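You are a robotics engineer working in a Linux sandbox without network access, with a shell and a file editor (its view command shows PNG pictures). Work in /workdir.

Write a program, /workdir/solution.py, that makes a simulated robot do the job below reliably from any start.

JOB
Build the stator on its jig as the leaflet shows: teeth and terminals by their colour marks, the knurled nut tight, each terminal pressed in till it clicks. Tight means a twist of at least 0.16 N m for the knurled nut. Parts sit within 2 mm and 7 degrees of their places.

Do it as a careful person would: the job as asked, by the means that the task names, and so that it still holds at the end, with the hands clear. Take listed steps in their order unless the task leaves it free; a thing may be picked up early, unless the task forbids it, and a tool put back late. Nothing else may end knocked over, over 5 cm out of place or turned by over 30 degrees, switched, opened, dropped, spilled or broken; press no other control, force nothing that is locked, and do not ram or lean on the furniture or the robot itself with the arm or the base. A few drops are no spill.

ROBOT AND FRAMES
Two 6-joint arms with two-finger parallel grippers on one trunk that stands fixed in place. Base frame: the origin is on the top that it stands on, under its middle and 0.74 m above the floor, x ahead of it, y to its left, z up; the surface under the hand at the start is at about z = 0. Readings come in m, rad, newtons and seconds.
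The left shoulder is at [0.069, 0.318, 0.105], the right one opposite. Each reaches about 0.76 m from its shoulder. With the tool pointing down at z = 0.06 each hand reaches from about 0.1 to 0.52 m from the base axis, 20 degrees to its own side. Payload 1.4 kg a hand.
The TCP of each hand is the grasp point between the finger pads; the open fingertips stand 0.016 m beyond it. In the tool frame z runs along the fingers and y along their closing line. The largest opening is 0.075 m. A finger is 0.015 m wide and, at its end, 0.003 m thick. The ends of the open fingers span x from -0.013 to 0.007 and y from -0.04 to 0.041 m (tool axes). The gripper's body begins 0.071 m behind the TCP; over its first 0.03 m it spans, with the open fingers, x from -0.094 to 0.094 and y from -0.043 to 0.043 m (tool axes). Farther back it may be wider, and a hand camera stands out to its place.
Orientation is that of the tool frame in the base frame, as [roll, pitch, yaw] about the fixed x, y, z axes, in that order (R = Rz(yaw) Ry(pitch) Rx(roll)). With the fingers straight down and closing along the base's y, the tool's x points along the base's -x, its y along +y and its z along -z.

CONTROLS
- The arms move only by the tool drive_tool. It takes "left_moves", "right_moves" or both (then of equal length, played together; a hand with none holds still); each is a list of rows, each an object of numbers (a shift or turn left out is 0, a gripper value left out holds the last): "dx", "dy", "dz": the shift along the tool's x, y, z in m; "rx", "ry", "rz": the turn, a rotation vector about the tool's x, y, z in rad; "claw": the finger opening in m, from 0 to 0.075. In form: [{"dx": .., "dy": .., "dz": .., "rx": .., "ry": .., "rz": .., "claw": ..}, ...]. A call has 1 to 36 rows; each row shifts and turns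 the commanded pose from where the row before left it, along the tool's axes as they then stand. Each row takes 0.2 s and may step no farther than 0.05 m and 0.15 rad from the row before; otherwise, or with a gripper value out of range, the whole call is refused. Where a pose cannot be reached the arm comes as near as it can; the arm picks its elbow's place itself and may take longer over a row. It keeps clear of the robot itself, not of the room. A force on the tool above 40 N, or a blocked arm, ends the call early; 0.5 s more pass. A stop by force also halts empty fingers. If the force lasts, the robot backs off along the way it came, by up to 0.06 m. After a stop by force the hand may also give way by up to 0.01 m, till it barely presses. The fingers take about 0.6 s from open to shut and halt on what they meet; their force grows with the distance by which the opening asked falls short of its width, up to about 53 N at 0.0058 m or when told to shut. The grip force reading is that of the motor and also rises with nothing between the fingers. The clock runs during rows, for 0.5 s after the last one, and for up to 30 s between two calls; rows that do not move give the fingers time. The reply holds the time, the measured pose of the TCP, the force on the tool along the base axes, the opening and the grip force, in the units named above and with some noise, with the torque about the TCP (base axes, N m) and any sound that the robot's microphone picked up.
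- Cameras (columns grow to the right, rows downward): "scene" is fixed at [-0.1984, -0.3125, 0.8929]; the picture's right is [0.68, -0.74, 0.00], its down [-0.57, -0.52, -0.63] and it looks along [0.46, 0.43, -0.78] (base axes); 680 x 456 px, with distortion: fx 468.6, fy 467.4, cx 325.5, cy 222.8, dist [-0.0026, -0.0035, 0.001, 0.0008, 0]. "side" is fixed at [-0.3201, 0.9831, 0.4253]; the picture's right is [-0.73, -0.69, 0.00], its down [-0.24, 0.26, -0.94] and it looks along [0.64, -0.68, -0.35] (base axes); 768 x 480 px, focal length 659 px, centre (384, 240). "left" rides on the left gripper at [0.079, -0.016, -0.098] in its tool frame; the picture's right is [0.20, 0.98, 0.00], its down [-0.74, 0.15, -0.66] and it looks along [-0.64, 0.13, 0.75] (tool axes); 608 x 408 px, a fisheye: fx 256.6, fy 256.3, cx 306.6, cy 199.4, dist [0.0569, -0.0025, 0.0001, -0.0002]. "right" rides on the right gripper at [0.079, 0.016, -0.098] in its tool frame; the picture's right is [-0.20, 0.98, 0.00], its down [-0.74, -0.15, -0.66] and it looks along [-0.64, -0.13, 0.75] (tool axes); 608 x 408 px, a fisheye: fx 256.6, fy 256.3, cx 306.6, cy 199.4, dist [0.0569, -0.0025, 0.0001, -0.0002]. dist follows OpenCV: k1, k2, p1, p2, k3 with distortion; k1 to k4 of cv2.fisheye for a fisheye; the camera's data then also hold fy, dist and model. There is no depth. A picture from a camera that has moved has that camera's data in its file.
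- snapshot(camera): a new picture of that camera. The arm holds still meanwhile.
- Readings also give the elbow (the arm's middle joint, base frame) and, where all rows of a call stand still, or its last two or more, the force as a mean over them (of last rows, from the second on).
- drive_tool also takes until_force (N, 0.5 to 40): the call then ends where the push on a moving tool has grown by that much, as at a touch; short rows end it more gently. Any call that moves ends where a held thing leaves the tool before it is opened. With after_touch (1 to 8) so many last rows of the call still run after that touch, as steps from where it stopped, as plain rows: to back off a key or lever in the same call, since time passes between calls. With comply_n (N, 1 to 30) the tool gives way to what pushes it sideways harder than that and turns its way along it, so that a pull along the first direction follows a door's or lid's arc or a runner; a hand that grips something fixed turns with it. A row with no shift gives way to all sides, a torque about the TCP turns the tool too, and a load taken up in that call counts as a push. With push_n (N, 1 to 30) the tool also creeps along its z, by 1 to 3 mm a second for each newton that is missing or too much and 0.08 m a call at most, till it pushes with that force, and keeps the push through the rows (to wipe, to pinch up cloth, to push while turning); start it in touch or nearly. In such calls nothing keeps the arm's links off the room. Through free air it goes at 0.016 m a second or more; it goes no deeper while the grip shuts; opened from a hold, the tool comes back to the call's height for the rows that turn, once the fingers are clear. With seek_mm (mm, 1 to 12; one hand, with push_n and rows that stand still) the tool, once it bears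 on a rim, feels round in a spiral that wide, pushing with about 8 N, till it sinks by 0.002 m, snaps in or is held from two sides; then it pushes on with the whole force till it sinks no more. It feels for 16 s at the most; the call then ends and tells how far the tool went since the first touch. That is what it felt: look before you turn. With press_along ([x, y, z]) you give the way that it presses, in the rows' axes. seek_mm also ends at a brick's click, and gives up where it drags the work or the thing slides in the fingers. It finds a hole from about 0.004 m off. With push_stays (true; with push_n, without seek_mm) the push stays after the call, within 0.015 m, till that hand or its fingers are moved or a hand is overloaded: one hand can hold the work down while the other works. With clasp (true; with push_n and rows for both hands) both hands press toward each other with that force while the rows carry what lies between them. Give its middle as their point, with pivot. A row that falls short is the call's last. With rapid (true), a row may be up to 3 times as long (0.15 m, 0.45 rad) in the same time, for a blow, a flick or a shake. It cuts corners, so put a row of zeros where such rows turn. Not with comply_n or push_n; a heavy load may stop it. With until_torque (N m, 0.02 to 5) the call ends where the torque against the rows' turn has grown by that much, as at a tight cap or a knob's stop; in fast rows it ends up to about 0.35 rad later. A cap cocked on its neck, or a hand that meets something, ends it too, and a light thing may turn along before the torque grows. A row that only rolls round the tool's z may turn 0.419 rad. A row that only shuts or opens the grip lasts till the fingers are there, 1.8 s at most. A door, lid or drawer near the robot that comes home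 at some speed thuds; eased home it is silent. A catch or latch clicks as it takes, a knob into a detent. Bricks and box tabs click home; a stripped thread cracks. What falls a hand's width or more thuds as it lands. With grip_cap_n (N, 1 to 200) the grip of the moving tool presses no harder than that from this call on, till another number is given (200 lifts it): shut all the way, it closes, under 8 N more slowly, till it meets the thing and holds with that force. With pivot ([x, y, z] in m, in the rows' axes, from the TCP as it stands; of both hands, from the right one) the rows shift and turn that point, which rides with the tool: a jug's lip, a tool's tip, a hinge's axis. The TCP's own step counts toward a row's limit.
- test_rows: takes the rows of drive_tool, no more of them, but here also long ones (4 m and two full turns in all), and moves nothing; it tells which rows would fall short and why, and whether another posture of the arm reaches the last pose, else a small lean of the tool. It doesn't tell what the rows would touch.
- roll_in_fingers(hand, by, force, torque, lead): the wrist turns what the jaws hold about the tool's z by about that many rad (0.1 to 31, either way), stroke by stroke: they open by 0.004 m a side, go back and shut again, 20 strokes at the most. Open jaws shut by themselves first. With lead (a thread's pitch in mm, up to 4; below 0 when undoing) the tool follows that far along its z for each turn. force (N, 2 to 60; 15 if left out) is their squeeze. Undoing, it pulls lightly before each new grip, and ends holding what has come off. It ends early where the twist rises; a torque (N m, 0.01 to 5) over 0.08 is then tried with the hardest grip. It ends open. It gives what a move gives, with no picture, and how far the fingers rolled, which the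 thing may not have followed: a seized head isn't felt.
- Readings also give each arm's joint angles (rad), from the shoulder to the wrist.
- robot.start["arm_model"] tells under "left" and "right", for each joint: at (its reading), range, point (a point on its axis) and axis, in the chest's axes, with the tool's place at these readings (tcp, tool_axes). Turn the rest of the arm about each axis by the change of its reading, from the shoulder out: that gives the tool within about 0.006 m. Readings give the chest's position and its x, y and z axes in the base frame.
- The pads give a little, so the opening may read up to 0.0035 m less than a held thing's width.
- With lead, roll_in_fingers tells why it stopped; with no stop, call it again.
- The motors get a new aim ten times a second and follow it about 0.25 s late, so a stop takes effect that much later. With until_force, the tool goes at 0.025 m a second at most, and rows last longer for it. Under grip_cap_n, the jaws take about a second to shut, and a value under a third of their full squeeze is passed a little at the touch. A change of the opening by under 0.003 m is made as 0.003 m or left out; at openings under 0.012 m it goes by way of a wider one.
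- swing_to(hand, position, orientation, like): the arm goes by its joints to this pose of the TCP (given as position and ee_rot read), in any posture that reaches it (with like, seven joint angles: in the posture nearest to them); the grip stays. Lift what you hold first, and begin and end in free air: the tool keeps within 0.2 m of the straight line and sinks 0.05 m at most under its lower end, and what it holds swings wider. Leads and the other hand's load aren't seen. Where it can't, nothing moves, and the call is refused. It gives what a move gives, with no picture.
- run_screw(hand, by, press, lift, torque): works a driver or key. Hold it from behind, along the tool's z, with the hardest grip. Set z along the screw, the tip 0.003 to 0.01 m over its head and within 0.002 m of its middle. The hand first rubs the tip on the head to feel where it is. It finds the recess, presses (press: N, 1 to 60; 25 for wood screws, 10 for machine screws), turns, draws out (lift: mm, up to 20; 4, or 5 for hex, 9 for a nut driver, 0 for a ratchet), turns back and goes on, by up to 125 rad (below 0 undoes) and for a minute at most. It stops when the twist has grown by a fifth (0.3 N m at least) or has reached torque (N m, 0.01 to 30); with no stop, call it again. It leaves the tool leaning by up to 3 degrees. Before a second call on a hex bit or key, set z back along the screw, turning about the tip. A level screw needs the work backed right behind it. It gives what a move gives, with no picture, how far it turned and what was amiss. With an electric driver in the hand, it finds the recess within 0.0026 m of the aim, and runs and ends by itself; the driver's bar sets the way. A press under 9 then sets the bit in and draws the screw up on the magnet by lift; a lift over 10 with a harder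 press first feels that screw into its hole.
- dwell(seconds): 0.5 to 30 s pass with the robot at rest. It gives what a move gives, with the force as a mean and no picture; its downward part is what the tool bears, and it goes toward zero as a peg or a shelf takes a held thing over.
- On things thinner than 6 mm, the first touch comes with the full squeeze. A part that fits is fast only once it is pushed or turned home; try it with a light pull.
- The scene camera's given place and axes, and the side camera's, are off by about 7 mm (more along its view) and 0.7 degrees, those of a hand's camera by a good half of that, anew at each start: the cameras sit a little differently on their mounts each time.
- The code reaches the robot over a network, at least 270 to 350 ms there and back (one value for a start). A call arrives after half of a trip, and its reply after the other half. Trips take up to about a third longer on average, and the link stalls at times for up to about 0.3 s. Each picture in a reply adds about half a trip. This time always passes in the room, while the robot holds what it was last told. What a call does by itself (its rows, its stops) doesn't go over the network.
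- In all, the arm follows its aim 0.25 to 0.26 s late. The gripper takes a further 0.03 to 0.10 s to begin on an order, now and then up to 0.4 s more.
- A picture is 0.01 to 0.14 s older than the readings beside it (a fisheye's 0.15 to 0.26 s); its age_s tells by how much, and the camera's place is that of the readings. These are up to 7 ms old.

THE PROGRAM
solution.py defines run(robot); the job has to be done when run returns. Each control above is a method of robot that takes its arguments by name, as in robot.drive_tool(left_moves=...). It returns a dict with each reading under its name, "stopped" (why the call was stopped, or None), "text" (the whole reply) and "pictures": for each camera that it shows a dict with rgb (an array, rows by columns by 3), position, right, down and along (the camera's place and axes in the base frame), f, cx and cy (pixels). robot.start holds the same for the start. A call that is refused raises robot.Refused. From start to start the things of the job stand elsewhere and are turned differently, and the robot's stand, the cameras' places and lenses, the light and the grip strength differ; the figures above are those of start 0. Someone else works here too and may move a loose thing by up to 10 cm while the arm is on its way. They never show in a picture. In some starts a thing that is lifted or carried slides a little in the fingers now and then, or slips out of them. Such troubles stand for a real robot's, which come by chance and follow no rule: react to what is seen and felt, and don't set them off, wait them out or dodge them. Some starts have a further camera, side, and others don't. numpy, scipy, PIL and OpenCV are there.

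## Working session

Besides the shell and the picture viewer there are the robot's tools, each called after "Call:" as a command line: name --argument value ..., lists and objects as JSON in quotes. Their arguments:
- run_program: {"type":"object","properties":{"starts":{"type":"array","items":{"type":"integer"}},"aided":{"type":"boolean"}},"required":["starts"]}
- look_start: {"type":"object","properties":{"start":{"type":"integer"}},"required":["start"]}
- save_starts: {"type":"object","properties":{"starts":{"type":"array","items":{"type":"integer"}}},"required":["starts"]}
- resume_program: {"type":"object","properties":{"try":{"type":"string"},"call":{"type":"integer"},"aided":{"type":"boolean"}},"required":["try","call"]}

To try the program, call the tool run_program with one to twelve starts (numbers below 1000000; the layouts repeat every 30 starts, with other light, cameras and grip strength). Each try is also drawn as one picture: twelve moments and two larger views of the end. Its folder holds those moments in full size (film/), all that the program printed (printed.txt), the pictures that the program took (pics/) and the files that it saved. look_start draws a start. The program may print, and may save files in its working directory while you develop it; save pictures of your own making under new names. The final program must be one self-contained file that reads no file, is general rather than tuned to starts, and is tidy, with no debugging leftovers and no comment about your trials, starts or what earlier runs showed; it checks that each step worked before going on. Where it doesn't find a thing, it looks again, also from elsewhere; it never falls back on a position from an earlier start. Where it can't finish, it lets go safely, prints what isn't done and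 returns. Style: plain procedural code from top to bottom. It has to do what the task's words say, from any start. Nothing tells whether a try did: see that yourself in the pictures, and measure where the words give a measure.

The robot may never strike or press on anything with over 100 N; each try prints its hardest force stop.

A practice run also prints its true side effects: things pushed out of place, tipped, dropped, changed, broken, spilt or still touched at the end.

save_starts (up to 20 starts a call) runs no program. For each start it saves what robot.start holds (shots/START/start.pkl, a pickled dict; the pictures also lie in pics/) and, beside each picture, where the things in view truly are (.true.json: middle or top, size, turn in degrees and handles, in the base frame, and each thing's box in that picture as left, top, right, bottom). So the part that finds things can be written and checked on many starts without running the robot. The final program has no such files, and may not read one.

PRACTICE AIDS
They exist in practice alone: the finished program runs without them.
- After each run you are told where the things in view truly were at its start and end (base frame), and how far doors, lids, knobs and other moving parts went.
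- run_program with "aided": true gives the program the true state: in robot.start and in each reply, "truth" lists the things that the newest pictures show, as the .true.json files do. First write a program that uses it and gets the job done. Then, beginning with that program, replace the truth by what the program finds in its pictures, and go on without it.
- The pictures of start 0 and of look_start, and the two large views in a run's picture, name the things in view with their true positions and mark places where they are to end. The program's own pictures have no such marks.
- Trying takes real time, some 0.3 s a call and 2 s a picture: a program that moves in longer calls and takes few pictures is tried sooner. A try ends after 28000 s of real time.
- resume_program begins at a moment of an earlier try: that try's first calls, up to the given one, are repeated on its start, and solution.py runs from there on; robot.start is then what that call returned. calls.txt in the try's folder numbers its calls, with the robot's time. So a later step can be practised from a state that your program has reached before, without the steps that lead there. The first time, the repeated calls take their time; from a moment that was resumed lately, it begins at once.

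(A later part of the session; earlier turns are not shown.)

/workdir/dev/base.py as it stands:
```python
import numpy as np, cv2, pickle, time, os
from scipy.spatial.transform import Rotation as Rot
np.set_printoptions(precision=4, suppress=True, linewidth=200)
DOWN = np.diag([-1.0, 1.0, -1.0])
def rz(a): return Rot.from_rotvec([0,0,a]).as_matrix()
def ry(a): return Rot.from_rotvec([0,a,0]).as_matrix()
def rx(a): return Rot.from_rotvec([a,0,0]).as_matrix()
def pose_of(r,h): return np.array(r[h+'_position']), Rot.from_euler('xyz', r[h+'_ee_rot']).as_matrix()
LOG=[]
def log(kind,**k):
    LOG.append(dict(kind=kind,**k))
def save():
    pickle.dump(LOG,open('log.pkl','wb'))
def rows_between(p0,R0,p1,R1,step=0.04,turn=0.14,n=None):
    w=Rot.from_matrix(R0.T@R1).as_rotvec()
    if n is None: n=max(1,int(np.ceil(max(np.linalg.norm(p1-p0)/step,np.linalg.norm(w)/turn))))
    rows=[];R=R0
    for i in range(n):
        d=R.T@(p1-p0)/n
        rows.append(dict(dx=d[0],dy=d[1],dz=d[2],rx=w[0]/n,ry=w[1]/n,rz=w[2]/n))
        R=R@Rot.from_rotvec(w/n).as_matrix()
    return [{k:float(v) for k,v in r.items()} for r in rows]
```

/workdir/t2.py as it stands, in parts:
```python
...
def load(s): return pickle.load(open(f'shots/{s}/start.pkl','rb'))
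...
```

View /workdir/v/h.png

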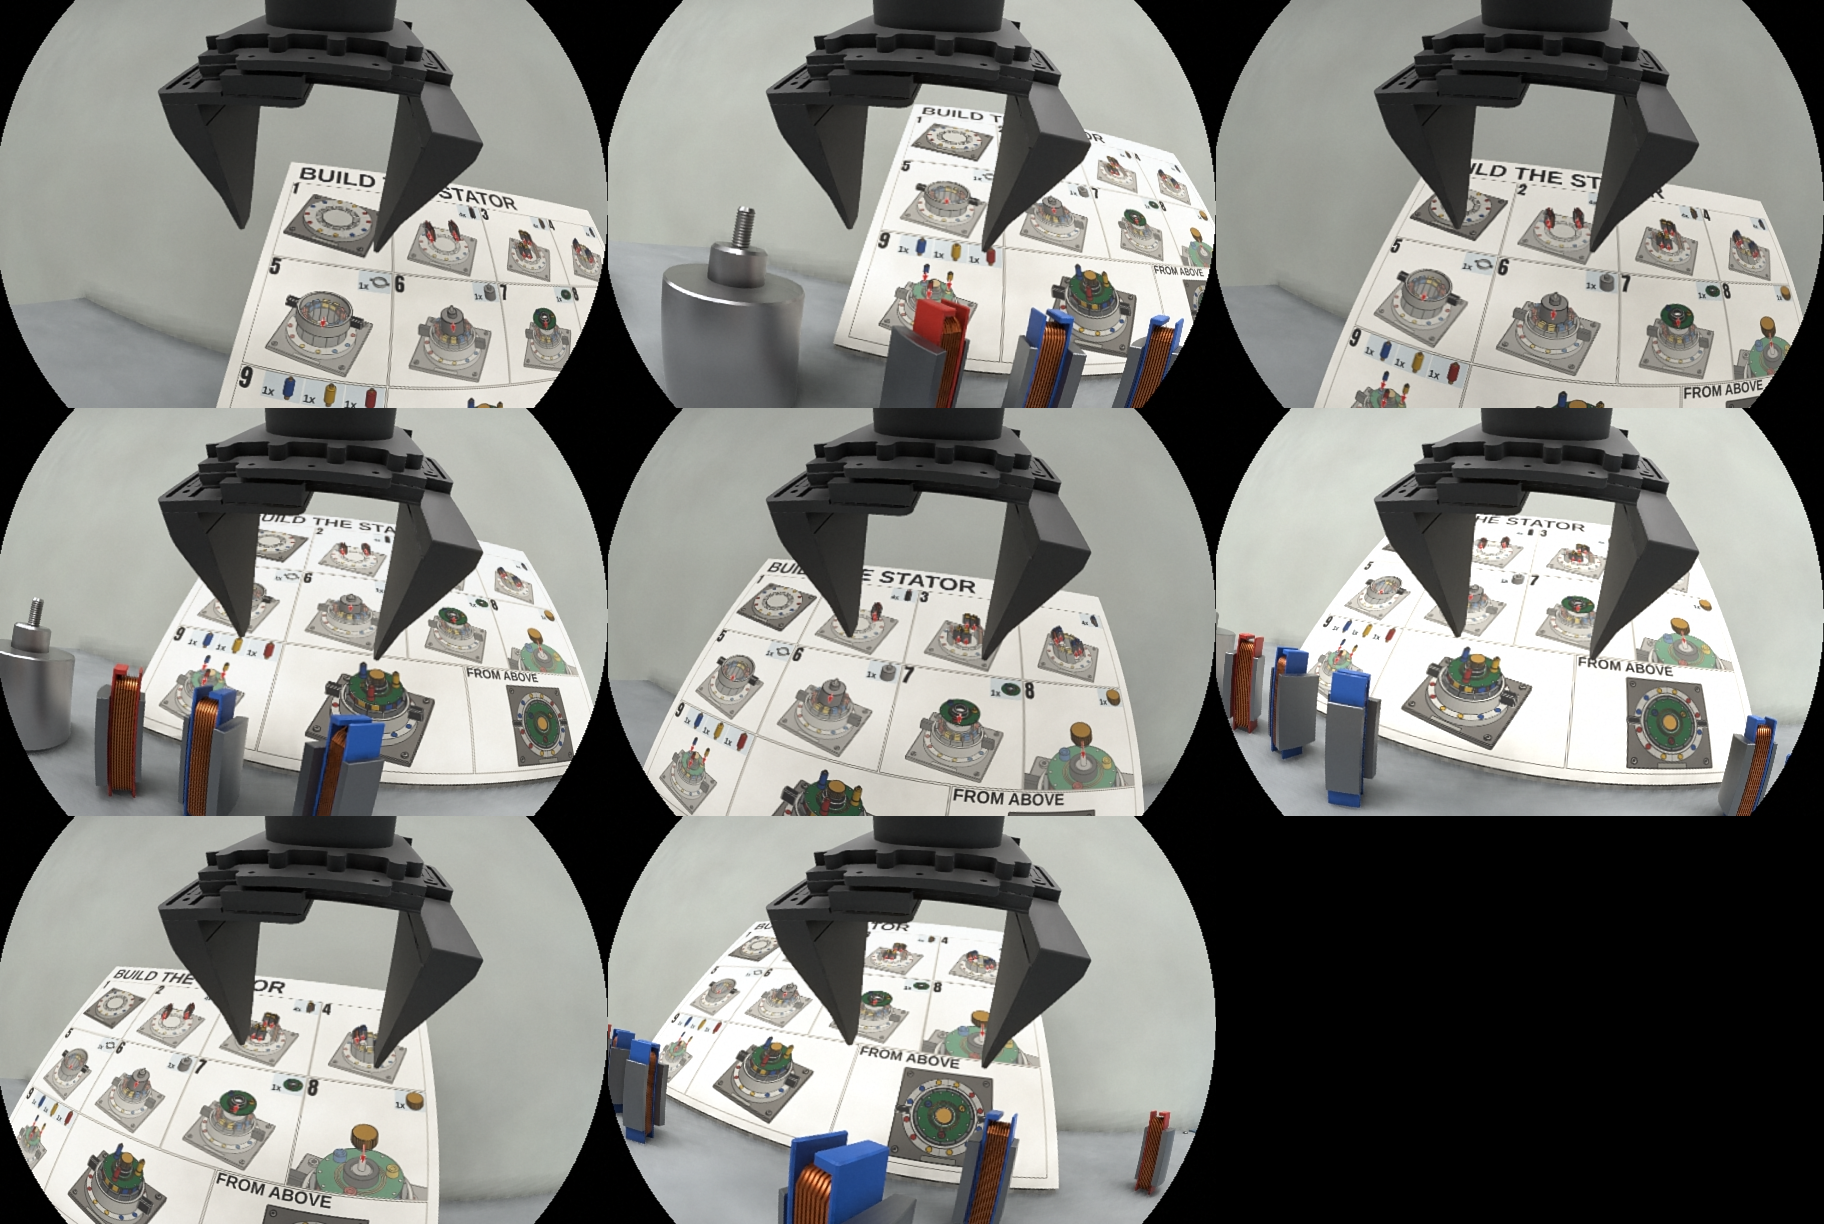

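```bash
cd /workdir; cat > dev/cam.py <<'E'
import numpy as np, cv2, json
def cam_of(p):
    R=np.array([p['right'],p['down'],p['along']],float).T
    u,_,vt=np.linalg.svd(R); R=u@vt
    return dict(R=R,p=np.array(p['position'],float),f=p['f'],fy=p.get('fy',p['f']),cx=p['cx'],cy=p['cy'],dist=np.array(p.get('dist',[0,0,0,0,0]),float),model=p.get('model','radial'))
def proj_c(c,X):
    X=np.asarray(X,float)
    if c['model']=='fisheye':
        r=np.hypot(X[...,0],X[...,1])+1e-12; th=np.arctan2(r,X[...,2]); k=c['dist']; t2=th*th
        d=th*(1+t2*(k[0]+t2*(k[1]+t2*(k[2]+t2*k[3]))))/r
        x,y=X[...,0]*d,X[...,1]*d
    else:
        x,y=X[...,0]/X[...,2],X[...,1]/X[...,2]; k=c['dist']; r2=x*x+y*y
        s=1+r2*(k[0]+r2*(k[1]+r2*k[4]))
        x,y=x*s+2*k[2]*x*y+k[3]*(r2+2*x*x), y*s+k[2]*(r2+2*y*y)+2*k[3]*x*y
    return np.stack([c['f']*x+c['cx'],c['fy']*y+c['cy']],-1)
def proj(c,P): return proj_c(c,(np.asarray(P,float)-c['p'])@c['R'])
def ray_c(c,uv):
    uv=np.asarray(uv,float); x=(uv[...,0]-c['cx'])/c['f']; y=(uv[...,1]-c['cy'])/c['fy']; k=c['dist']
    if c['model']=='fisheye':
        d=np.hypot(x,y)+1e-12; th=d.copy()
        for _ in range(8):
            t2=th*th; th=d/(1+t2*(k[0]+t2*(k[1]+t2*(k[2]+t2*k[3]))))
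        return np.stack([x/d*np.sin(th),y/d*np.sin(th),np.cos(th)],-1)
    x0,y0=x,y
    for _ in range(6):
        r2=x*x+y*y; s=1+r2*(k[0]+r2*(k[1]+r2*k[4]))
        x,y=(x0-2*k[2]*x*y-k[3]*(r2+2*x*x))/s,(y0-k[2]*(r2+2*y*y)-2*k[3]*x*y)/s
    v=np.stack([x,y,np.ones_like(x)],-1); return v/np.linalg.norm(v,axis=-1,keepdims=True)
def ray(c,uv): return ray_c(c,uv)@c['R'].T
def onplane(c,uv,z):
    d=ray(c,uv); return c['p']+d*((z-c['p'][2])/d[...,2])[...,None]
def loadpic(path):
    p=json.load(open(path[:-4]+'.json')); return cv2.imread(path), cam_of(p)
def look(im,c,uv,fov,n=600,up=None):
    z=ray_c(c,uv)
    d=np.array([0,1.,0]) if up is None else -c['R'].T@np.array(up,float)
    x=np.cross(d,z); x/=np.linalg.norm(x); y=np.cross(z,x)
    g=np.linspace(-1,1,n)*np.tan(np.radians(fov/2))
    X=z+g[None,:,None]*x+g[:,None,None]*y
    m=proj_c(c,X).astype(np.float32)
    return cv2.remap(im,m[...,0],m[...,1],cv2.INTER_LANCZOS4)
E
cat > t3.py <<'E'
import sys; sys.path.insert(0,'dev')
from cam import *
L=[(7,(335,220),30),(11,(338,232),28),(16,(357,228),28),(21,(375,228),28),(7,(325,325),32),(11,(332,330),32),(16,(340,320),32),(21,(365,345),34),(23,(335,298),32),(18,(255,290),36),(18,(455,315),32),(14,(210,275),30)]
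ims=[]
for n,(u,v),f in L:
    im,c=loadpic(f'runs/004_start0/pics/{n:03d}_left.png')
    ims.append(look(im,c,(607-u,407-v),f,500,up=(0,0,1)))
cv2.imwrite('v/h.png',np.vstack([np.hstack(ims[i*4:i*4+4]) for i in range(3)]))
E
python3 t3.py
```

```text
(no output)
```

View /workdir/v/h.png

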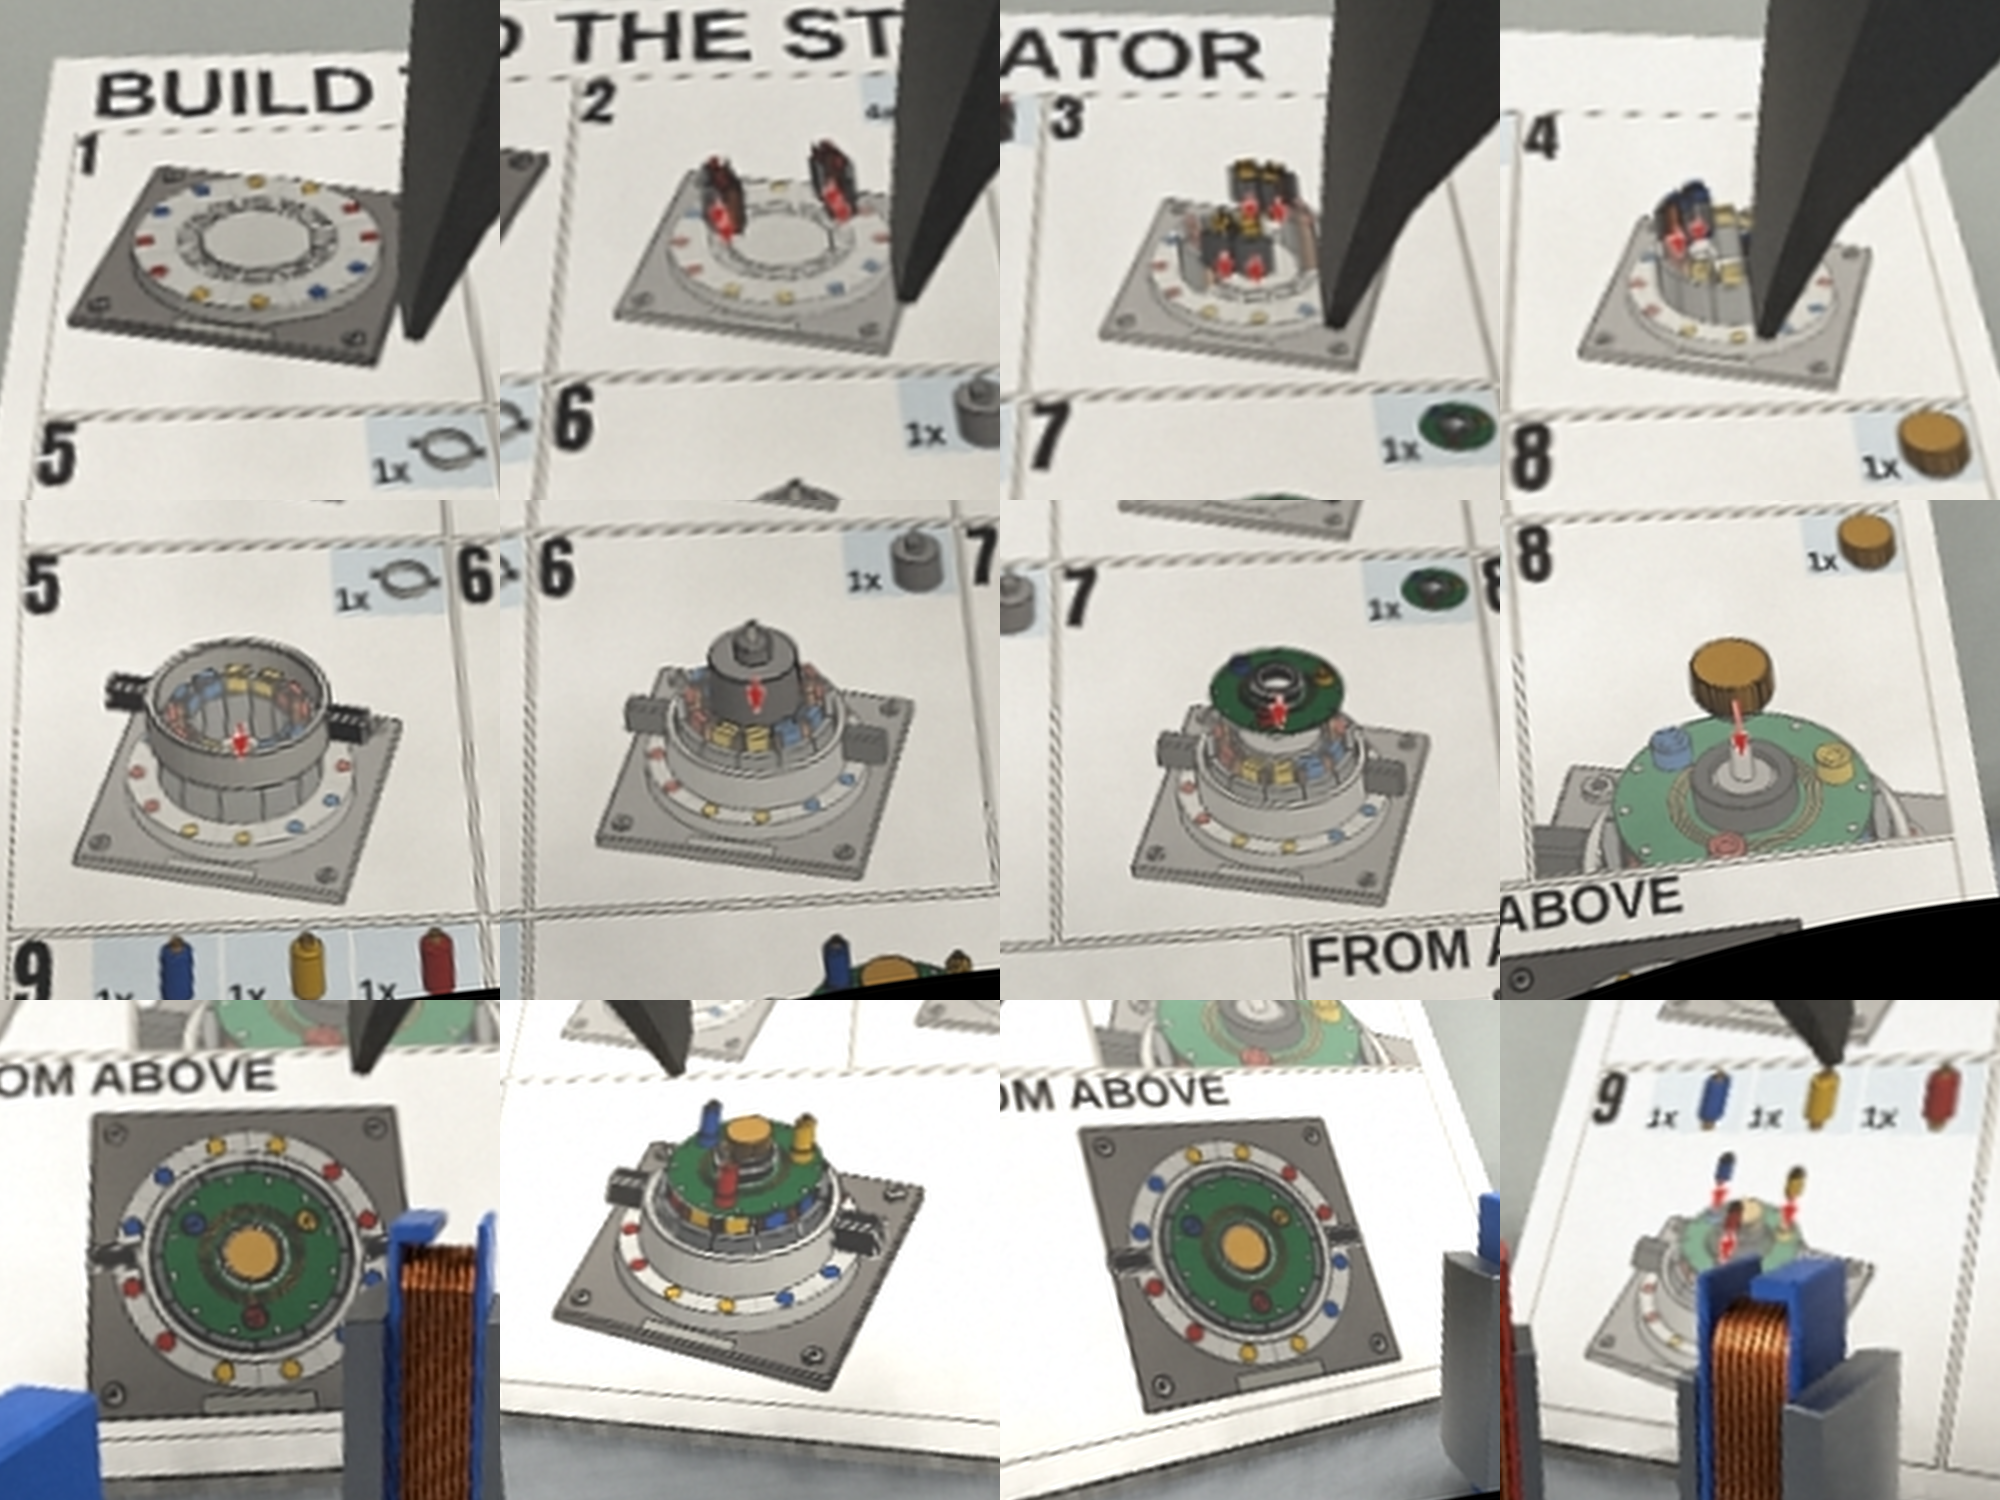

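```bash
cd /workdir; cat > t4.py <<'E'
import sys; sys.path.insert(0,'dev')
from base import *
def load(s): return pickle.load(open(f'shots/{s}/start.pkl','rb'))
def fk(m,q):
    R=np.eye(3);t=np.zeros(3);pts=[];axs=[]
    for i in (0,1,3,4,5,6):
        a=np.array(m['axis'][i]);a/=np.linalg.norm(a);p=np.array(m['point'][i])
        pts.append(R@p+t);axs.append(R@a)
        Q=Rot.from_rotvec(a*(q[i]-m['at'][i])).as_matrix()
        t=R@(p-Q@p)+t;R=R@Q
    return R@np.array(m['tcp'])+t,R@np.array(m['tool_axes']).T,np.array(pts),np.array(axs)
for s in (0,1,4,7):
    d=load(s)
    for h in('left','right'):
        p,R,pts,axs=fk(d['arm_model'][h],[0,0,0,np.pi/2,np.pi/2,np.pi/2,0])
        print(s,h,p,R.ravel()); 
        if s<2: print(np.hstack([pts,axs]))
L=pickle.load(open('runs/004_start0/log.pkl','rb'))
m=load(0)['arm_model']['left']
for e in L:
    if e['kind']=='move':
        r=e['r'];p,R,_,_=fk(m,r['left_joint angles']);pm,Rm=pose_of(r,'left')
        print(np.array(r['left_joint angles']),p+[0,0,.105]-pm,np.degrees(Rot.from_matrix(Rm@R.T).as_rotvec()),r['left_ft_force'])
for s in (0,1,2,3):
  d=load(s)
  for h in('left','right'):
    p,R=pose_of(d,h);c=d['pictures'][h]
    print(h,R.T@(c['position']-p),R.T@c['right'],R.T@c['down'],R.T@c['along'],c['cx'],c['cy'],c['dist'])
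E
python3 t4.py; pip list 2>/dev/null | head -50; which gcc g++ cc
```

```text
0 left [0.281  0.3    0.0837] [-1.     -0.      0.      0.      1.     -0.0001 -0.     -0.0001 -1.    ]
[[ 0.06    0.3    -0.0409  0.      0.     -1.    ]
 [ 0.08    0.3     0.     -0.      1.      0.    ]
 [ 0.0801  0.3     0.264  -0.      1.     -0.    ]
 [ 0.325   0.3     0.324  -0.      1.     -0.    ]
 [ 0.3645  0.3     0.2501  1.      0.     -0.    ]
 [ 0.325   0.3     0.2147 -0.      0.0001  1.    ]]
0 right [ 0.281  -0.3     0.0838] [-1.      0.      0.0002  0.0001  1.      0.0001 -0.0002  0.0001 -1.    ]
[[ 0.06   -0.3    -0.0409  0.      0.      1.    ]
 [ 0.08   -0.2999  0.     -0.      1.      0.    ]
 [ 0.08   -0.3     0.264  -0.      1.     -0.    ]
 [ 0.325  -0.3     0.324  -0.      1.     -0.    ]
 [ 0.3645 -0.3     0.2501 -1.     -0.     -0.0001]
 [ 0.325  -0.3     0.2148  0.0002  0.0001 -1.    ]]
1 left [0.281  0.3    0.0838] [-1.      0.0001  0.      0.      1.     -0.     -0.     -0.     -1.    ]
[[ 0.06    0.3    -0.0409  0.      0.     -1.    ]
 [ 0.08    0.2999  0.      0.      1.      0.    ]
 [ 0.08    0.2999  0.2641  0.      1.      0.    ]
 [ 0.325   0.2999  0.324   0.      1.      0.    ]
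 [ 0.3645  0.3     0.25    1.     -0.     -0.    ]
 [ 0.325   0.3     0.2147 -0.      0.      1.    ]]
1 right [ 0.281  -0.2999  0.0837] [-1.     -0.0001  0.0001 -0.0001  1.     -0.0001 -0.     -0.     -1.    ]
[[ 0.06   -0.3    -0.0409  0.      0.      1.    ]
 [ 0.08   -0.2999  0.     -0.0001  1.      0.    ]
 [ 0.08   -0.2999  0.2641 -0.0001  1.      0.    ]
 [ 0.325  -0.3     0.3241 -0.0001  1.      0.    ]
 [ 0.3644 -0.3     0.2501 -1.     -0.0001 -0.    ]
 [ 0.3249 -0.2999  0.2147  0.0001 -0.0001 -1.    ]]
4 left [0.281  0.3    0.0838] [-1.     -0.0001 -0.     -0.0001  1.     -0.0001  0.     -0.0001 -1.    ]
4 right [ 0.281  -0.3     0.0837] [-1.     -0.      0.0001 -0.      1.      0.     -0.0001  0.     -1.    ]
7 left [0.281  0.3    0.0837] [-1.      0.0001  0.      0.0001  1.      0.     -0.      0.     -1.    ]
7 right [ 0.281  -0.3001  0.0837] [-1.      0.     -0.0001 -0.0001  1.      0.0001  0.0001  0.0001 -1.    ]
[-1.086  0.387  0.     1.197  1.531  1.583 -1.08 ] [-0.0001  0.      0.0004] [-0.0914  0.0471  0.0265] [-2.0, -1.5, -1.3]
[-1.086  0.387  0.     1.197  1.531  1.583 -1.08 ] [-0.0002  0.      0.0003] [-0.0914  0.0471  0.0265] [-1.0, -1.8, -0.6]
[-0.267  0.164  0.     1.689  0.3    1.344 -0.152] [-0.     -0.0003  0.0001] [-0.0397  0.0217  0.0164] [-2.2, 0.1, -0.3]
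[-0.295  0.117  0.     2.126 -0.073  1.326 -0.162] [-0.0004 -0.0003 -0.0005] [ 0.0494 -0.0659 -0.0026] [3.8, 1.5, 1.5]
[-0.026  0.105  0.     1.772  0.258  1.546 -0.019] [ 0.0002  0.0001 -0.0005] [ 0.0125 -0.0119  0.0746] [-3.4, -0.2, -2.4]
[-0.028  0.059  0.     2.192 -0.105  1.543 -0.021] [-0.0002 -0.0001  0.0001] [-0.0299 -0.0082  0.0702] [3.9, 0.3, 0.6]
[0.22  0.143 0.    1.726 0.281 1.752 0.115] [-0.0001 -0.0004 -0.0002] [-0.0006 -0.0998  0.1275] [-6.2, 2.3, -2.3]
[ 0.243  0.096  0.     2.149 -0.086  1.772  0.127] [-0.0001  0.     -0.0002] [ 0.0043 -0.0022  0.0715] [5.9, -1.7, 1.4]
[0.438 0.257 0.    1.578 0.347 1.934 0.243] [ 0. -0.  0.] [ 0.003   0.034  -0.0096] [-4.1, 2.4, -1.7]
[ 0.48   0.22   0.     2.    -0.012  1.969  0.271] [-0.      0.0006 -0.0008] [-0.0128 -0.1561 -0.0298] [4.0, -1.5, 0.9]
left [ 0.0785 -0.0161 -0.0978] [0.2016 0.9794 0.0023] [-0.7387  0.1535 -0.6564] [-0.6432  0.1307  0.7544] 306.6 199.4 [ 0.0569 -0.0025  0.0001 -0.0002]
right [ 0.0793  0.0162 -0.0973] [-0.204   0.9789  0.0001] [-0.7378 -0.1536 -0.6573] [-0.6435 -0.1343  0.7536] 306.6 199.4 [ 0.0569 -0.0025  0.0001 -0.0002]
left [ 0.0788 -0.0162 -0.0979] [0.2034 0.9791 0.0002] [-0.7379  0.1535 -0.6573] [-0.6435  0.1335  0.7538] 306.6 199.4 [ 0.0569 -0.0025  0.0001 -0.0002]
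right [ 0.0788  0.0158 -0.0977] [-0.2028  0.9792 -0.0009] [-0.737  -0.1532 -0.6584] [-0.6449 -0.1329  0.7527] 306.6 199.4 [ 0.0569 -0.0025  0.0001 -0.0002]
left [ 0.0787 -0.0163 -0.0975] [ 0.2031  0.9792 -0.0017] [-0.7387  0.1522 -0.6566] [-0.6427  0.1346  0.7542] 306.6 199.4 [ 0.0569 -0.0025  0.0001 -0.0002]
right [ 0.0787  0.0157 -0.0979] [-0.2034  0.9792  0.0003] [-0.7397 -0.1535 -0.6553] [-0.6415 -0.1336  0.7554] 306.6 199.4 [ 0.0569 -0.0025  0.0001 -0.0002]
left [ 0.0784 -0.0166 -0.0978] [ 0.2036  0.979  -0.0001] [-0.7382  0.1535 -0.6568] [-0.6431  0.1338  0.754 ] 306.6 199.4 [ 0.0569 -0.0025  0.0001 -0.0002]
right [ 0.0787  0.016  -0.0975] [-0.2023  0.9793  0.0013] [-0.7378 -0.1515 -0.6577] [-0.6439 -0.134   0.7534] 306.6 199.4 [ 0.0569 -0.0025  0.0001 -0.0002]which: no gcc in (/usr/local/sbin:/usr/local/bin:/usr/sbin:/usr/bin:/sbin:/bin)
which: no g++ in (/usr/local/sbin:/usr/local/bin:/usr/sbin:/usr/bin:/sbin:/bin)
which: no cc in (/usr/local/sbin:/usr/local/bin:/usr/sbin:/usr/bin:/sbin:/bin)
```

```bash
cd /workdir; cat >> dev/base.py <<'E'
SIDE={'left':1.0,'right':-1.0}
QLO=np.array([-2.583,-1.536,0.035,-1.536,0.035,-2.059]); QHI=np.array([3.019,2.059,3.054,1.536,3.107,2.059])
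WT=np.array([0.044,0,0.1662])
def fk(h,q,links=False):
    s=SIDE[h]
    R1=rz(-s*q[0]); p2=np.array([0.06,0.3*s,0.105])+R1@[0.02,0,0]
    R2=R1@ry(q[1]); p3=p2+R2@[0,0,0.264]
    R3=R2@ry(q[2]-np.pi/2); p4=p3+R3@[0.245,0,0.06]
    R4=R3@ry(q[3]-np.pi/2); w=p4+R4@[0,0,-0.074]
    R=R4@rx(s*(q[4]-np.pi/2))@rz(s*q[5])@DOWN
    p=w+R@WT
    return (p,R,p2,p3,p4,w) if links else (p,R)
def ik(h,p,R):
    s=SIDE[h]; w=p-R@WT-[0.06,0.3*s,0.105]
    a=np.arctan2(w[1],w[0]); M=rz(-a)@R@DOWN
    phi=np.arctan2(M[0,2],M[2,2]); b=-np.arcsin(np.clip(M[1,2],-1,1)); c=np.arctan2(M[1,0],M[1,1])
    r=np.hypot(w[0],w[1])-0.02+0.074*np.sin(phi); z=w[2]+0.074*np.cos(phi)
    L1,L2=0.264,np.hypot(0.245,0.06); d=np.hypot(r,z)
    if d>=L1+L2-1e-4: return None
    q2=np.arctan2(r,z)-np.arccos((L1**2+d*d-L2**2)/(2*L1*d))
    e=np.arccos(np.clip((d*d-L1**2-L2**2)/(2*L1*L2),-1,1))
    q3=e+np.arctan2(0.06,0.245)
    return np.array([-s*a,q2,q3,phi+np.pi-q2-q3,s*b+np.pi/2,s*c])
def margin(h,p,R):
    q=ik(h,np.asarray(p,float),R)
    return -1 if q is None else min((q-QLO).min(),(QHI-q).min())
def joints(r,h): return np.array(r[h+'_joint angles'])[[0,1,3,4,5,6]]
CAMP={'left':np.array([0.0787,-0.0161,-0.0977]),'right':np.array([0.0787,0.0161,-0.0977])}
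E
cat > t5.py <<'E'
import sys; sys.path.insert(0,'dev')
from base import *
L=pickle.load(open('runs/004_start0/log.pkl','rb'))
for e in L:
    if e['kind']=='move':
        r=e['r']
        for h in('left','right'):
            q=joints(r,h);p,R=fk(h,q);pm,Rm=pose_of(r,h)
            print(h,p-pm,np.degrees(Rot.from_matrix(Rm@R.T).as_rotvec()),ik(h,pm,Rm)-q)
for tilt in (0,0.2,0.4,0.8):
  print('tilt',tilt)
  for rr in np.arange(0.05,0.65,0.05):
    zs=[z for z in np.arange(0,0.4,0.005) if margin('left',[0.06+rr,0.3,z],ry(-tilt)@DOWN)>0.01]
    print(round(rr,2),(zs[0],round(zs[-1],3)) if zs else None,end='; ')
  print()
E
python3 t5.py
```

```text
left [-0.0001  0.      0.0006] [-0.0926  0.0437  0.026 ] [ 0.0003  0.0016  0.0001  0.0001 -0.0001  0.0007]
right [-0.0004 -0.0001 -0.0002] [ 0.0034 -0.026   0.0235] [ 0.0003  0.0013 -0.0029  0.0011 -0.0001 -0.0001]
left [-0.0002  0.      0.0005] [-0.0926  0.0437  0.026 ] [ 0.0005  0.0019 -0.0007  0.0006 -0.0001  0.001 ]
right [-0.0004 -0.0001 -0.0002] [ 0.0034 -0.026   0.0235] [ 0.0003  0.0013 -0.0029  0.0011 -0.0001 -0.0001]
left [-0.0002 -0.0003  0.0001] [-0.0412  0.0199  0.0133] [-0.0009  0.0013 -0.0015  0.0007 -0.0008  0.0002]
right [-0.0004 -0.0001 -0.0002] [ 0.0034 -0.026   0.0235] [ 0.0003  0.0013 -0.0029  0.0011 -0.0001 -0.0001]
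left [-0.0005 -0.0003 -0.0005] [ 0.048  -0.0678 -0.0056] [-0.0003  0.0007 -0.0022  0.0002 -0.0001 -0.0006]
right [-0.0004 -0.0001 -0.0002] [ 0.0034 -0.026   0.0235] [ 0.0003  0.0013 -0.0029  0.0011 -0.0001 -0.0001]
left [ 0.0001  0.0001 -0.0005] [ 0.0108 -0.0128  0.0714] [ 0.0006 -0.0007 -0.0011  0.0015  0.0017  0.0008]
right [-0.0004 -0.0001 -0.0002] [ 0.0034 -0.026   0.0235] [ 0.0003  0.0013 -0.0029  0.0011 -0.0001 -0.0001]
left [-0.0003 -0.0001  0.0001] [-0.0316 -0.0091  0.0669] [-0.0002  0.0013 -0.0007 -0.0008  0.0005  0.001 ]
right [-0.0004 -0.0001 -0.0002] [ 0.0034 -0.026   0.0235] [ 0.0003  0.0013 -0.0029  0.0011 -0.0001 -0.0001]
left [-0.0002 -0.0005 -0.0002] [-0.0021 -0.0997  0.1241] [-0.0006 -0.0004  0.0009 -0.0021  0.0015  0.0006]
right [-0.0004  0.0002 -0.0002] [ 0.0034 -0.026   0.0235] [-0.0005  0.0013 -0.0029  0.0011 -0.     -0.0009]
left [-0.0003 -0.     -0.0002] [ 0.0027 -0.0021  0.0682] [ 0.0001  0.0007 -0.0018  0.0012  0.0011  0.0007]
right [-0.0004 -0.0001 -0.0002] [ 0.0034 -0.026   0.0235] [ 0.0003  0.0013 -0.0029  0.0011 -0.0001 -0.0001]
left [-0.0001 -0.0001  0.    ] [ 0.0016  0.0349 -0.0129] [-0.0004  0.0006 -0.0011  0.001  -0.0006 -0.0002]
right [-0.0004 -0.0001 -0.0002] [ 0.0034 -0.026   0.0235] [ 0.0003  0.0013 -0.0029  0.0011 -0.0001 -0.0001]
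left [-0.0002  0.0005 -0.0008] [-0.0141 -0.1551 -0.033 ] [ 0.0013 -0.0008 -0.0006 -0.0013  0.0012 -0.0004]
right [-0.0004 -0.0001 -0.0002] [ 0.0034 -0.026   0.0235] [ 0.0003  0.0013 -0.0029  0.0011 -0.0001 -0.0001]
tilt 0
0.05 (np.float64(0.0), np.float64(0.11)); 0.1 (np.float64(0.0), np.float64(0.145)); 0.15 (np.float64(0.0), np.float64(0.165)); 0.2 (np.float64(0.0), np.float64(0.175)); 0.25 (np.float64(0.0), np.float64(0.175)); 0.3 (np.float64(0.0), np.float64(0.165)); 0.35 (np.float64(0.0), np.float64(0.145)); 0.4 (np.float64(0.0), np.float64(0.11)); 0.45 (np.float64(0.0), np.float64(0.045)); 0.5 None; 0.55 None; 0.6 None; 
tilt 0.2
0.05 (np.float64(0.0), np.float64(0.12)); 0.1 (np.float64(0.0), np.float64(0.165)); 0.15 (np.float64(0.0), np.float64(0.195)); 0.2 (np.float64(0.0), np.float64(0.215)); 0.25 (np.float64(0.0), np.float64(0.22)); 0.3 (np.float64(0.0), np.float64(0.215)); 0.35 (np.float64(0.0), np.float64(0.205)); 0.4 (np.float64(0.0), np.float64(0.18)); 0.45 (np.float64(0.0), np.float64(0.135)); 0.5 (np.float64(0.0), np.float64(0.06)); 0.55 None; 0.6 None; 
tilt 0.4
0.05 (np.float64(0.0), np.float64(0.13)); 0.1 (np.float64(0.0), np.float64(0.195)); 0.15 (np.float64(0.0), np.float64(0.235)); 0.2 (np.float64(0.0), np.float64(0.255)); 0.25 (np.float64(0.0), np.float64(0.27)); 0.3 (np.float64(0.0), np.float64(0.27)); 0.35 (np.float64(0.0), np.float64(0.26)); 0.4 (np.float64(0.0), np.float64(0.24)); 0.45 (np.float64(0.0), np.float64(0.21)); 0.5 (np.float64(0.0), np.float64(0.155)); 0.55 (np.float64(0.0), np.float64(0.06)); 0.6 None; 
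tilt 0.8
0.05 None; 0.1 (np.float64(0.07), np.float64(0.29)); 0.15 (np.float64(0.0), np.float64(0.335)); 0.2 (np.float64(0.0), np.float64(0.36)); 0.25 (np.float64(0.0), np.float64(0.375)); 0.3 (np.float64(0.0), np.float64(0.38)); 0.35 (np.float64(0.0), np.float64(0.375)); 0.4 (np.float64(0.0), np.float64(0.36)); 0.45 (np.float64(0.0), np.float64(0.33)); 0.5 (np.float64(0.0), np.float64(0.295)); 0.55 (np.float64(0.0), np.float64(0.245)); 0.6 (np.float64(0.0), np.float64(0.175)); 
```

```bash
cd /workdir; cat > t6.py <<'E'
import sys; sys.path.insert(0,'dev')
from base import *
from cam import *
def load(s): return pickle.load(open(f'shots/{s}/start.pkl','rb'))
def top(s,z=0.01,res=0.0016):
    d=load(s);p=d['pictures']['scene'];c=cam_of(p)
    xs=np.arange(0.72,-0.08,-res);ys=np.arange(0.8,-0.8,-res)
    P=np.stack(np.broadcast_arrays(xs[:,None],ys[None,:],z),-1)
    m=proj(c,P).astype(np.float32)
    im=cv2.remap(p['rgb'][:,:,::-1],m[...,0],m[...,1],cv2.INTER_CUBIC)
    for x in np.arange(0,0.71,0.1):
        for y in np.arange(-0.7,0.71,0.1):
            cv2.drawMarker(im,(int((0.8-y)/res),int((0.72-x)/res)),(255,0,255) if abs(y)>0.01 else (0,0,255),0,5)
    cv2.putText(im,str(s),(5,25),0,1,(0,0,255),2)
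    return im
for g in range(5):
    ims=[top(s) for s in range(g*6,g*6+6)]
    cv2.imwrite(f'v/top{g}.png',np.vstack([np.hstack(ims[i:i+2]) for i in (0,2,4)]))
E
python3 t6.py
```

```text
(no output)
```

View /workdir/v/top0.png

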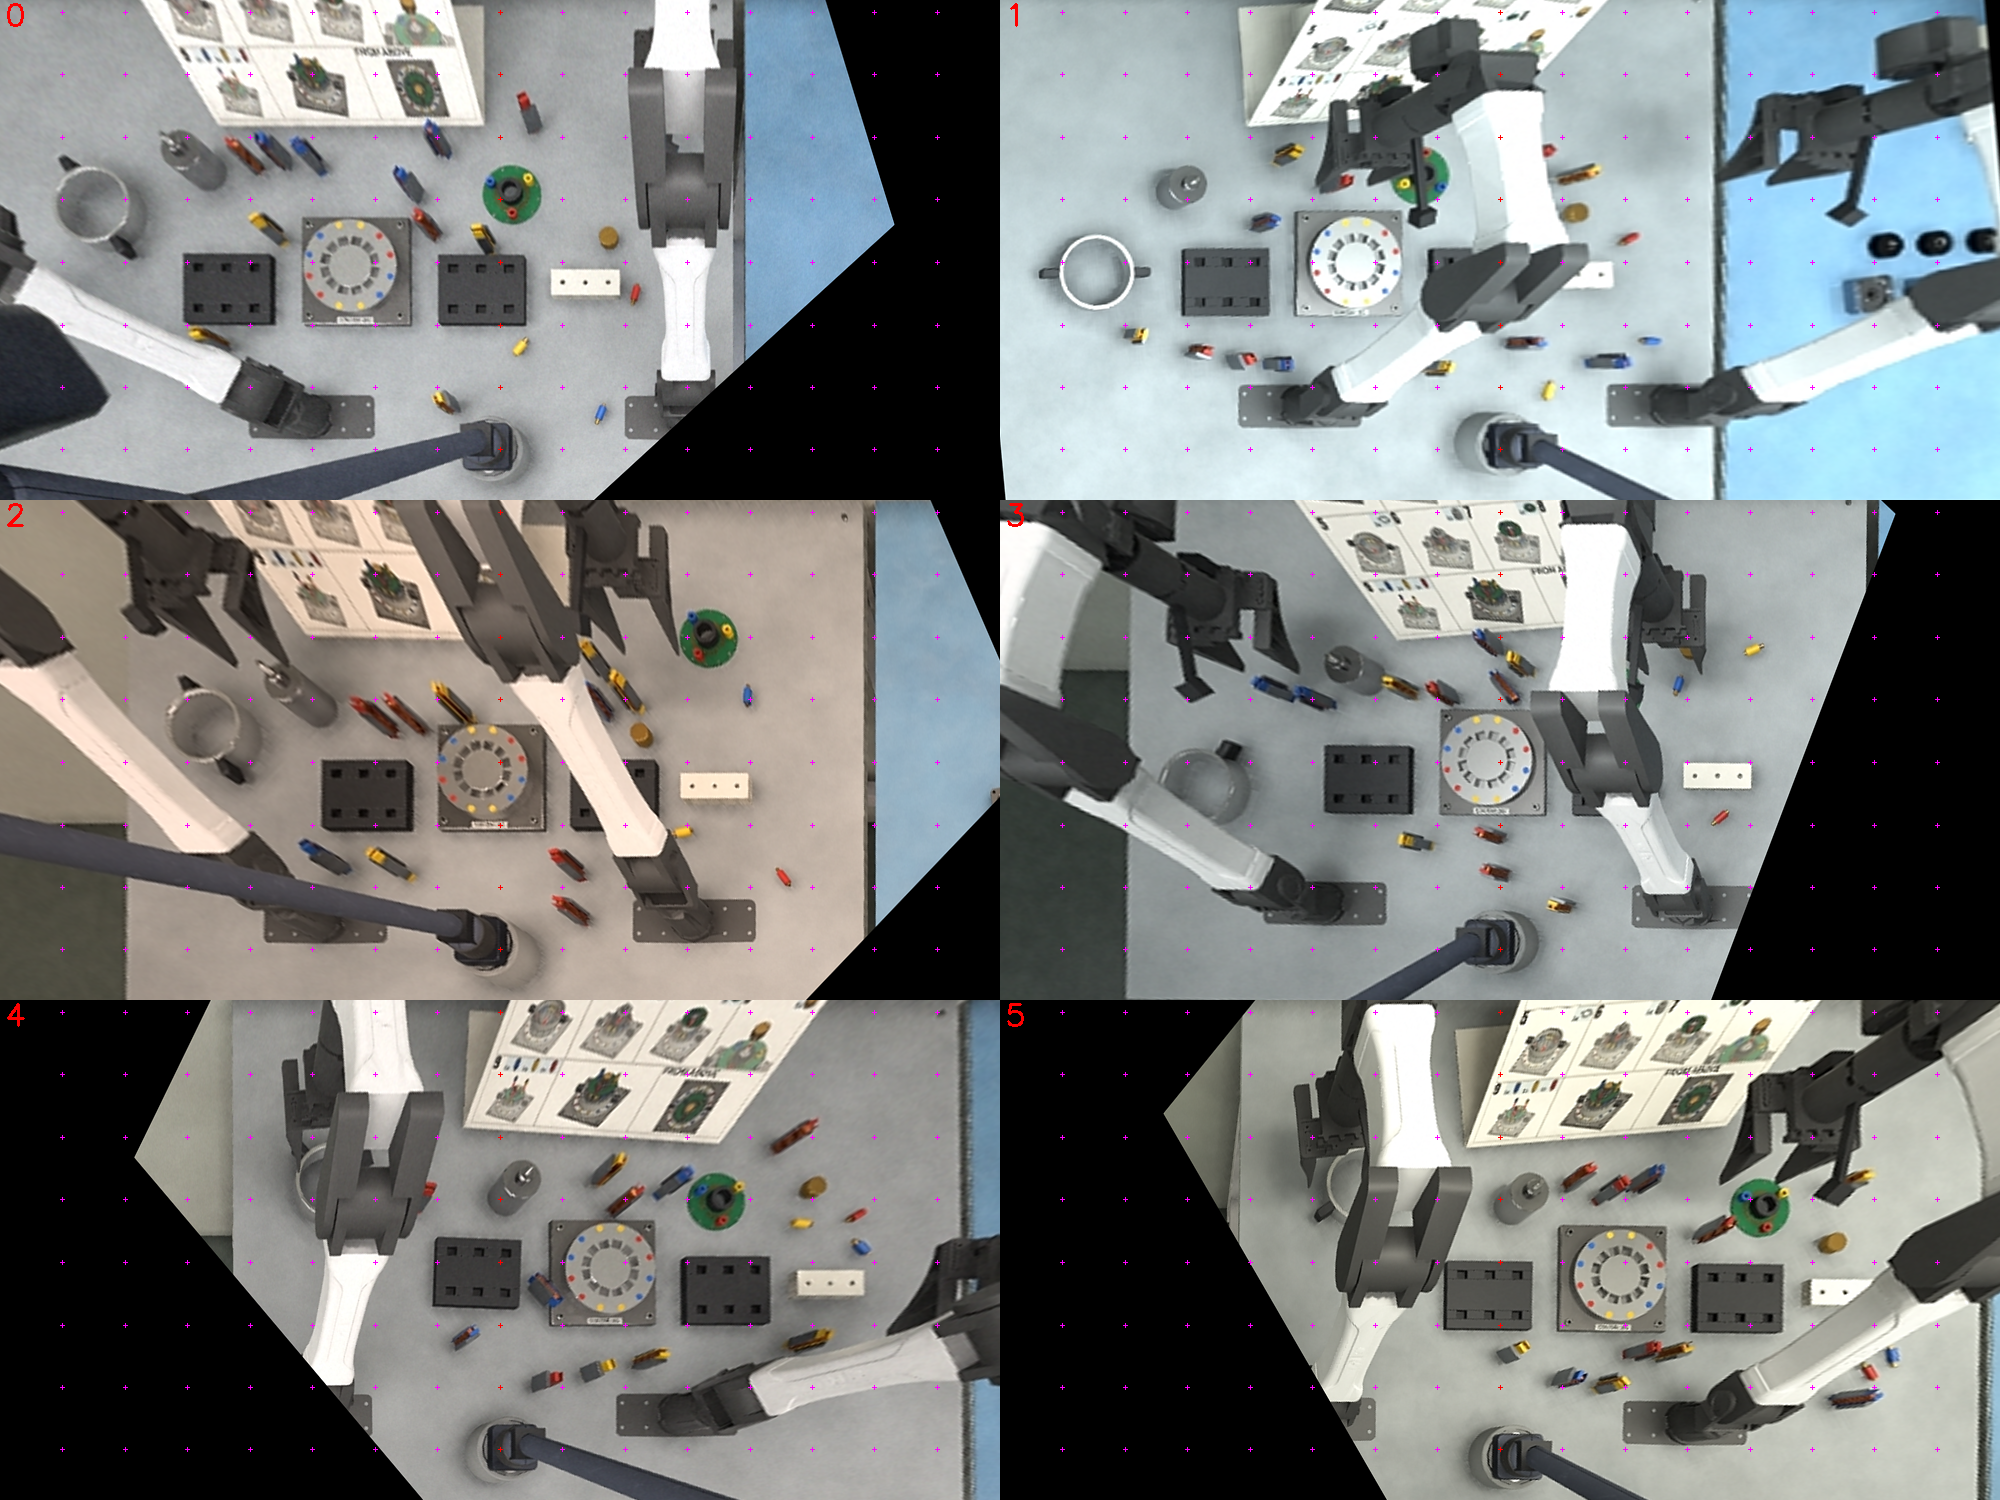

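```bash
cd /workdir; cat >> dev/base.py <<'E'
CMD={}
def init(robot):
    for h in SIDE: CMD[h]=pose_of(robot.start,h)
def row_of(p0,R0,p1,R1):
    d=R0.T@(p1-p0); w=Rot.from_matrix(R0.T@R1).as_rotvec()
    return dict(zip(('dx','dy','dz','rx','ry','rz'),map(float,(*d,*w))))
def goq(robot,h,p1,R1,claw=None,step=0.045,turn=0.14,pad=1):
    p0,R0=CMD[h]; p1=np.array(p1,float)
    q0,q1=ik(h,p0,R0),ik(h,p1,R1)
    n=1
    while True:
        P=[(p0,R0)]+[fk(h,q0+(q1-q0)*(i+1)/n) for i in range(n)]
        rows=[row_of(*P[i],*P[i+1]) for i in range(n)]
        v=np.array([list(r.values()) for r in rows])
        if np.linalg.norm(v[:,:3],axis=1).max()<step and np.linalg.norm(v[:,3:],axis=1).max()<turn: break
        n+=1
    if claw is not None: rows[0]['claw']=claw
    rows+=[dict(dx=0.0)]*pad
    for i in range(0,len(rows),36): r=robot.drive_tool(**{h+'_moves':rows[i:i+36]})
    CMD[h]=(p1,R1)
    log('move',h=h,r=r,p=p1,R=R1)
    if r['stopped'] or 'out of reach' in r['text']: print(r['text'])
    return r
def snap(robot,h,r,**k):
    s=robot.snapshot(camera=h); log('snap',h=h,r=r,s=s,cmd=CMD.get(h),**k); return s
E
cat > dev/e2.py <<'E'
def run(robot):
    init(robot)
    rng=np.random.default_rng(1)
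    J=np.array([0.28,0.015,0.02])
    for h in SIDE:
        s=SIDE[h]
        r=goq(robot,h,[0.33,0.3*s,0.17],ry(-0.1)@DOWN)
        snap(robot,h,r)
    for h in SIDE:
        s=SIDE[h]
        poses=[]
        while len(poses)<28:
            az=np.arctan2(J[1]-0.3*s,J[0]-0.06)
            R=rz(az)@ry(-rng.uniform(-0.1,0.6))@rx(rng.uniform(-0.3,0.3))@rz(rng.uniform(-2,2))@DOWN
            aim=np.array([rng.uniform(-0.5,0.0),rng.uniform(-0.3,0.3),1.0]); 
            d=R@aim; z=rng.uniform(0.16,0.28)
            c=J-d/d[2]*(J[2]-z)
            p=c-R@CAMP[h]
            if p[2]>0.115 and margin(h,p,R)>0.05 and p[0]<0.42: poses.append((p,R))
        poses.sort(key=lambda a:ik(h,*a)[5])
        for p,R in poses:
            r=goq(robot,h,p,R,pad=2); snap(robot,h,r)
        goq(robot,h,[0.33,0.3*s,0.17],ry(-0.1)@DOWN)
    save()
E
cat dev/base.py dev/e2.py > solution.py
```

```text
(no output)
```

Call:
run_program --starts '[2]' --aided true

```text
start 2: the program ran to its end; ended at 158 s after 118 calls; force stops 0; side effects: none; picture: runs/005_start2/film.png
truly, at the start (base frame, m): red wound tooth middle [0.06, -0.123, 0.031], turned -10.0 degrees; red wound tooth middle [0.368, 0.187, 0.031], turned -6.0 degrees; yellow wound tooth middle [0.406, -0.209, 0.031], turned 67.0 degrees; yellow wound tooth middle [0.134, 0.163, 0.031], turned 54.0 degrees; blue wound tooth middle [0.398, -0.113, 0.031], turned 127.0 degrees; blue wound tooth middle [0.144, 0.264, 0.031], turned -148.0 degrees; red wound tooth middle [0.371, 0.138, 0.031], turned -49.0 degrees; red wound tooth middle [0.133, -0.117, 0.031], turned 14.0 degrees; yellow wound tooth middle [0.389, 0.065, 0.031], turned 100.0 degrees; yellow wound tooth middle [0.454, -0.163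, 0.031], turned 37.0 degrees; blue wound tooth middle [0.428, -0.056, 0.031], turned 51.0 degrees; blue wound tooth middle [0.395, -0.161, 0.031], turned -24.0 degrees; stator sleeve middle [0.358, 0.463, 0.015], turned -155.0 degrees; centring mandrel middle [0.405, 0.308, 0.041], turned -67.0 degrees; connection board middle [0.522, -0.323, 0.008], turned -111.0 degrees; knurled nut middle [0.354, -0.222, 0.01], turned -104.0 degrees
truly, at the end (base frame, m): red wound tooth middle [0.06, -0.123, 0.031], turned -10.0 degrees; red wound tooth middle [0.368, 0.187, 0.031], turned -6.0 degrees; yellow wound tooth middle [0.406, -0.209, 0.031], turned 67.0 degrees; yellow wound tooth middle [0.134, 0.163, 0.031], turned 54.0 degrees; blue wound tooth middle [0.398, -0.113, 0.031], turned 127.0 degrees; blue wound tooth middle [0.144, 0.264, 0.031], turned -148.0 degrees; red wound tooth middle [0.371, 0.138, 0.031], turned -49.0 degrees; red wound tooth middle [0.133, -0.117, 0.031], turned 14.0 degrees; yellow wound tooth middle [0.389, 0.065, 0.031], turned 100.0 degrees; yellow wound tooth middle [0.454, -0.163, 0.031], turned 37.0 degrees; blue wound tooth middle [0.428, -0.056, 0.031], turned 51.0 degrees; blue wound tooth middle [0.395, -0.161, 0.031], turned -24.0 degrees; stator sleeve middle [0.358, 0.463, 0.015], turned -155.0 degrees; centring mandrel middle [0.405, 0.308, 0.041], turned -67.0 degrees; connection board middle [0.522, -0.323, 0.008], turned -111.0 degrees; knurled nut middle [0.354, -0.222, 0.01], turned -104.0 degrees
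```

```bash
cd /workdir; ls runs
```

```text
002_start1
004_start0
005_start2
```

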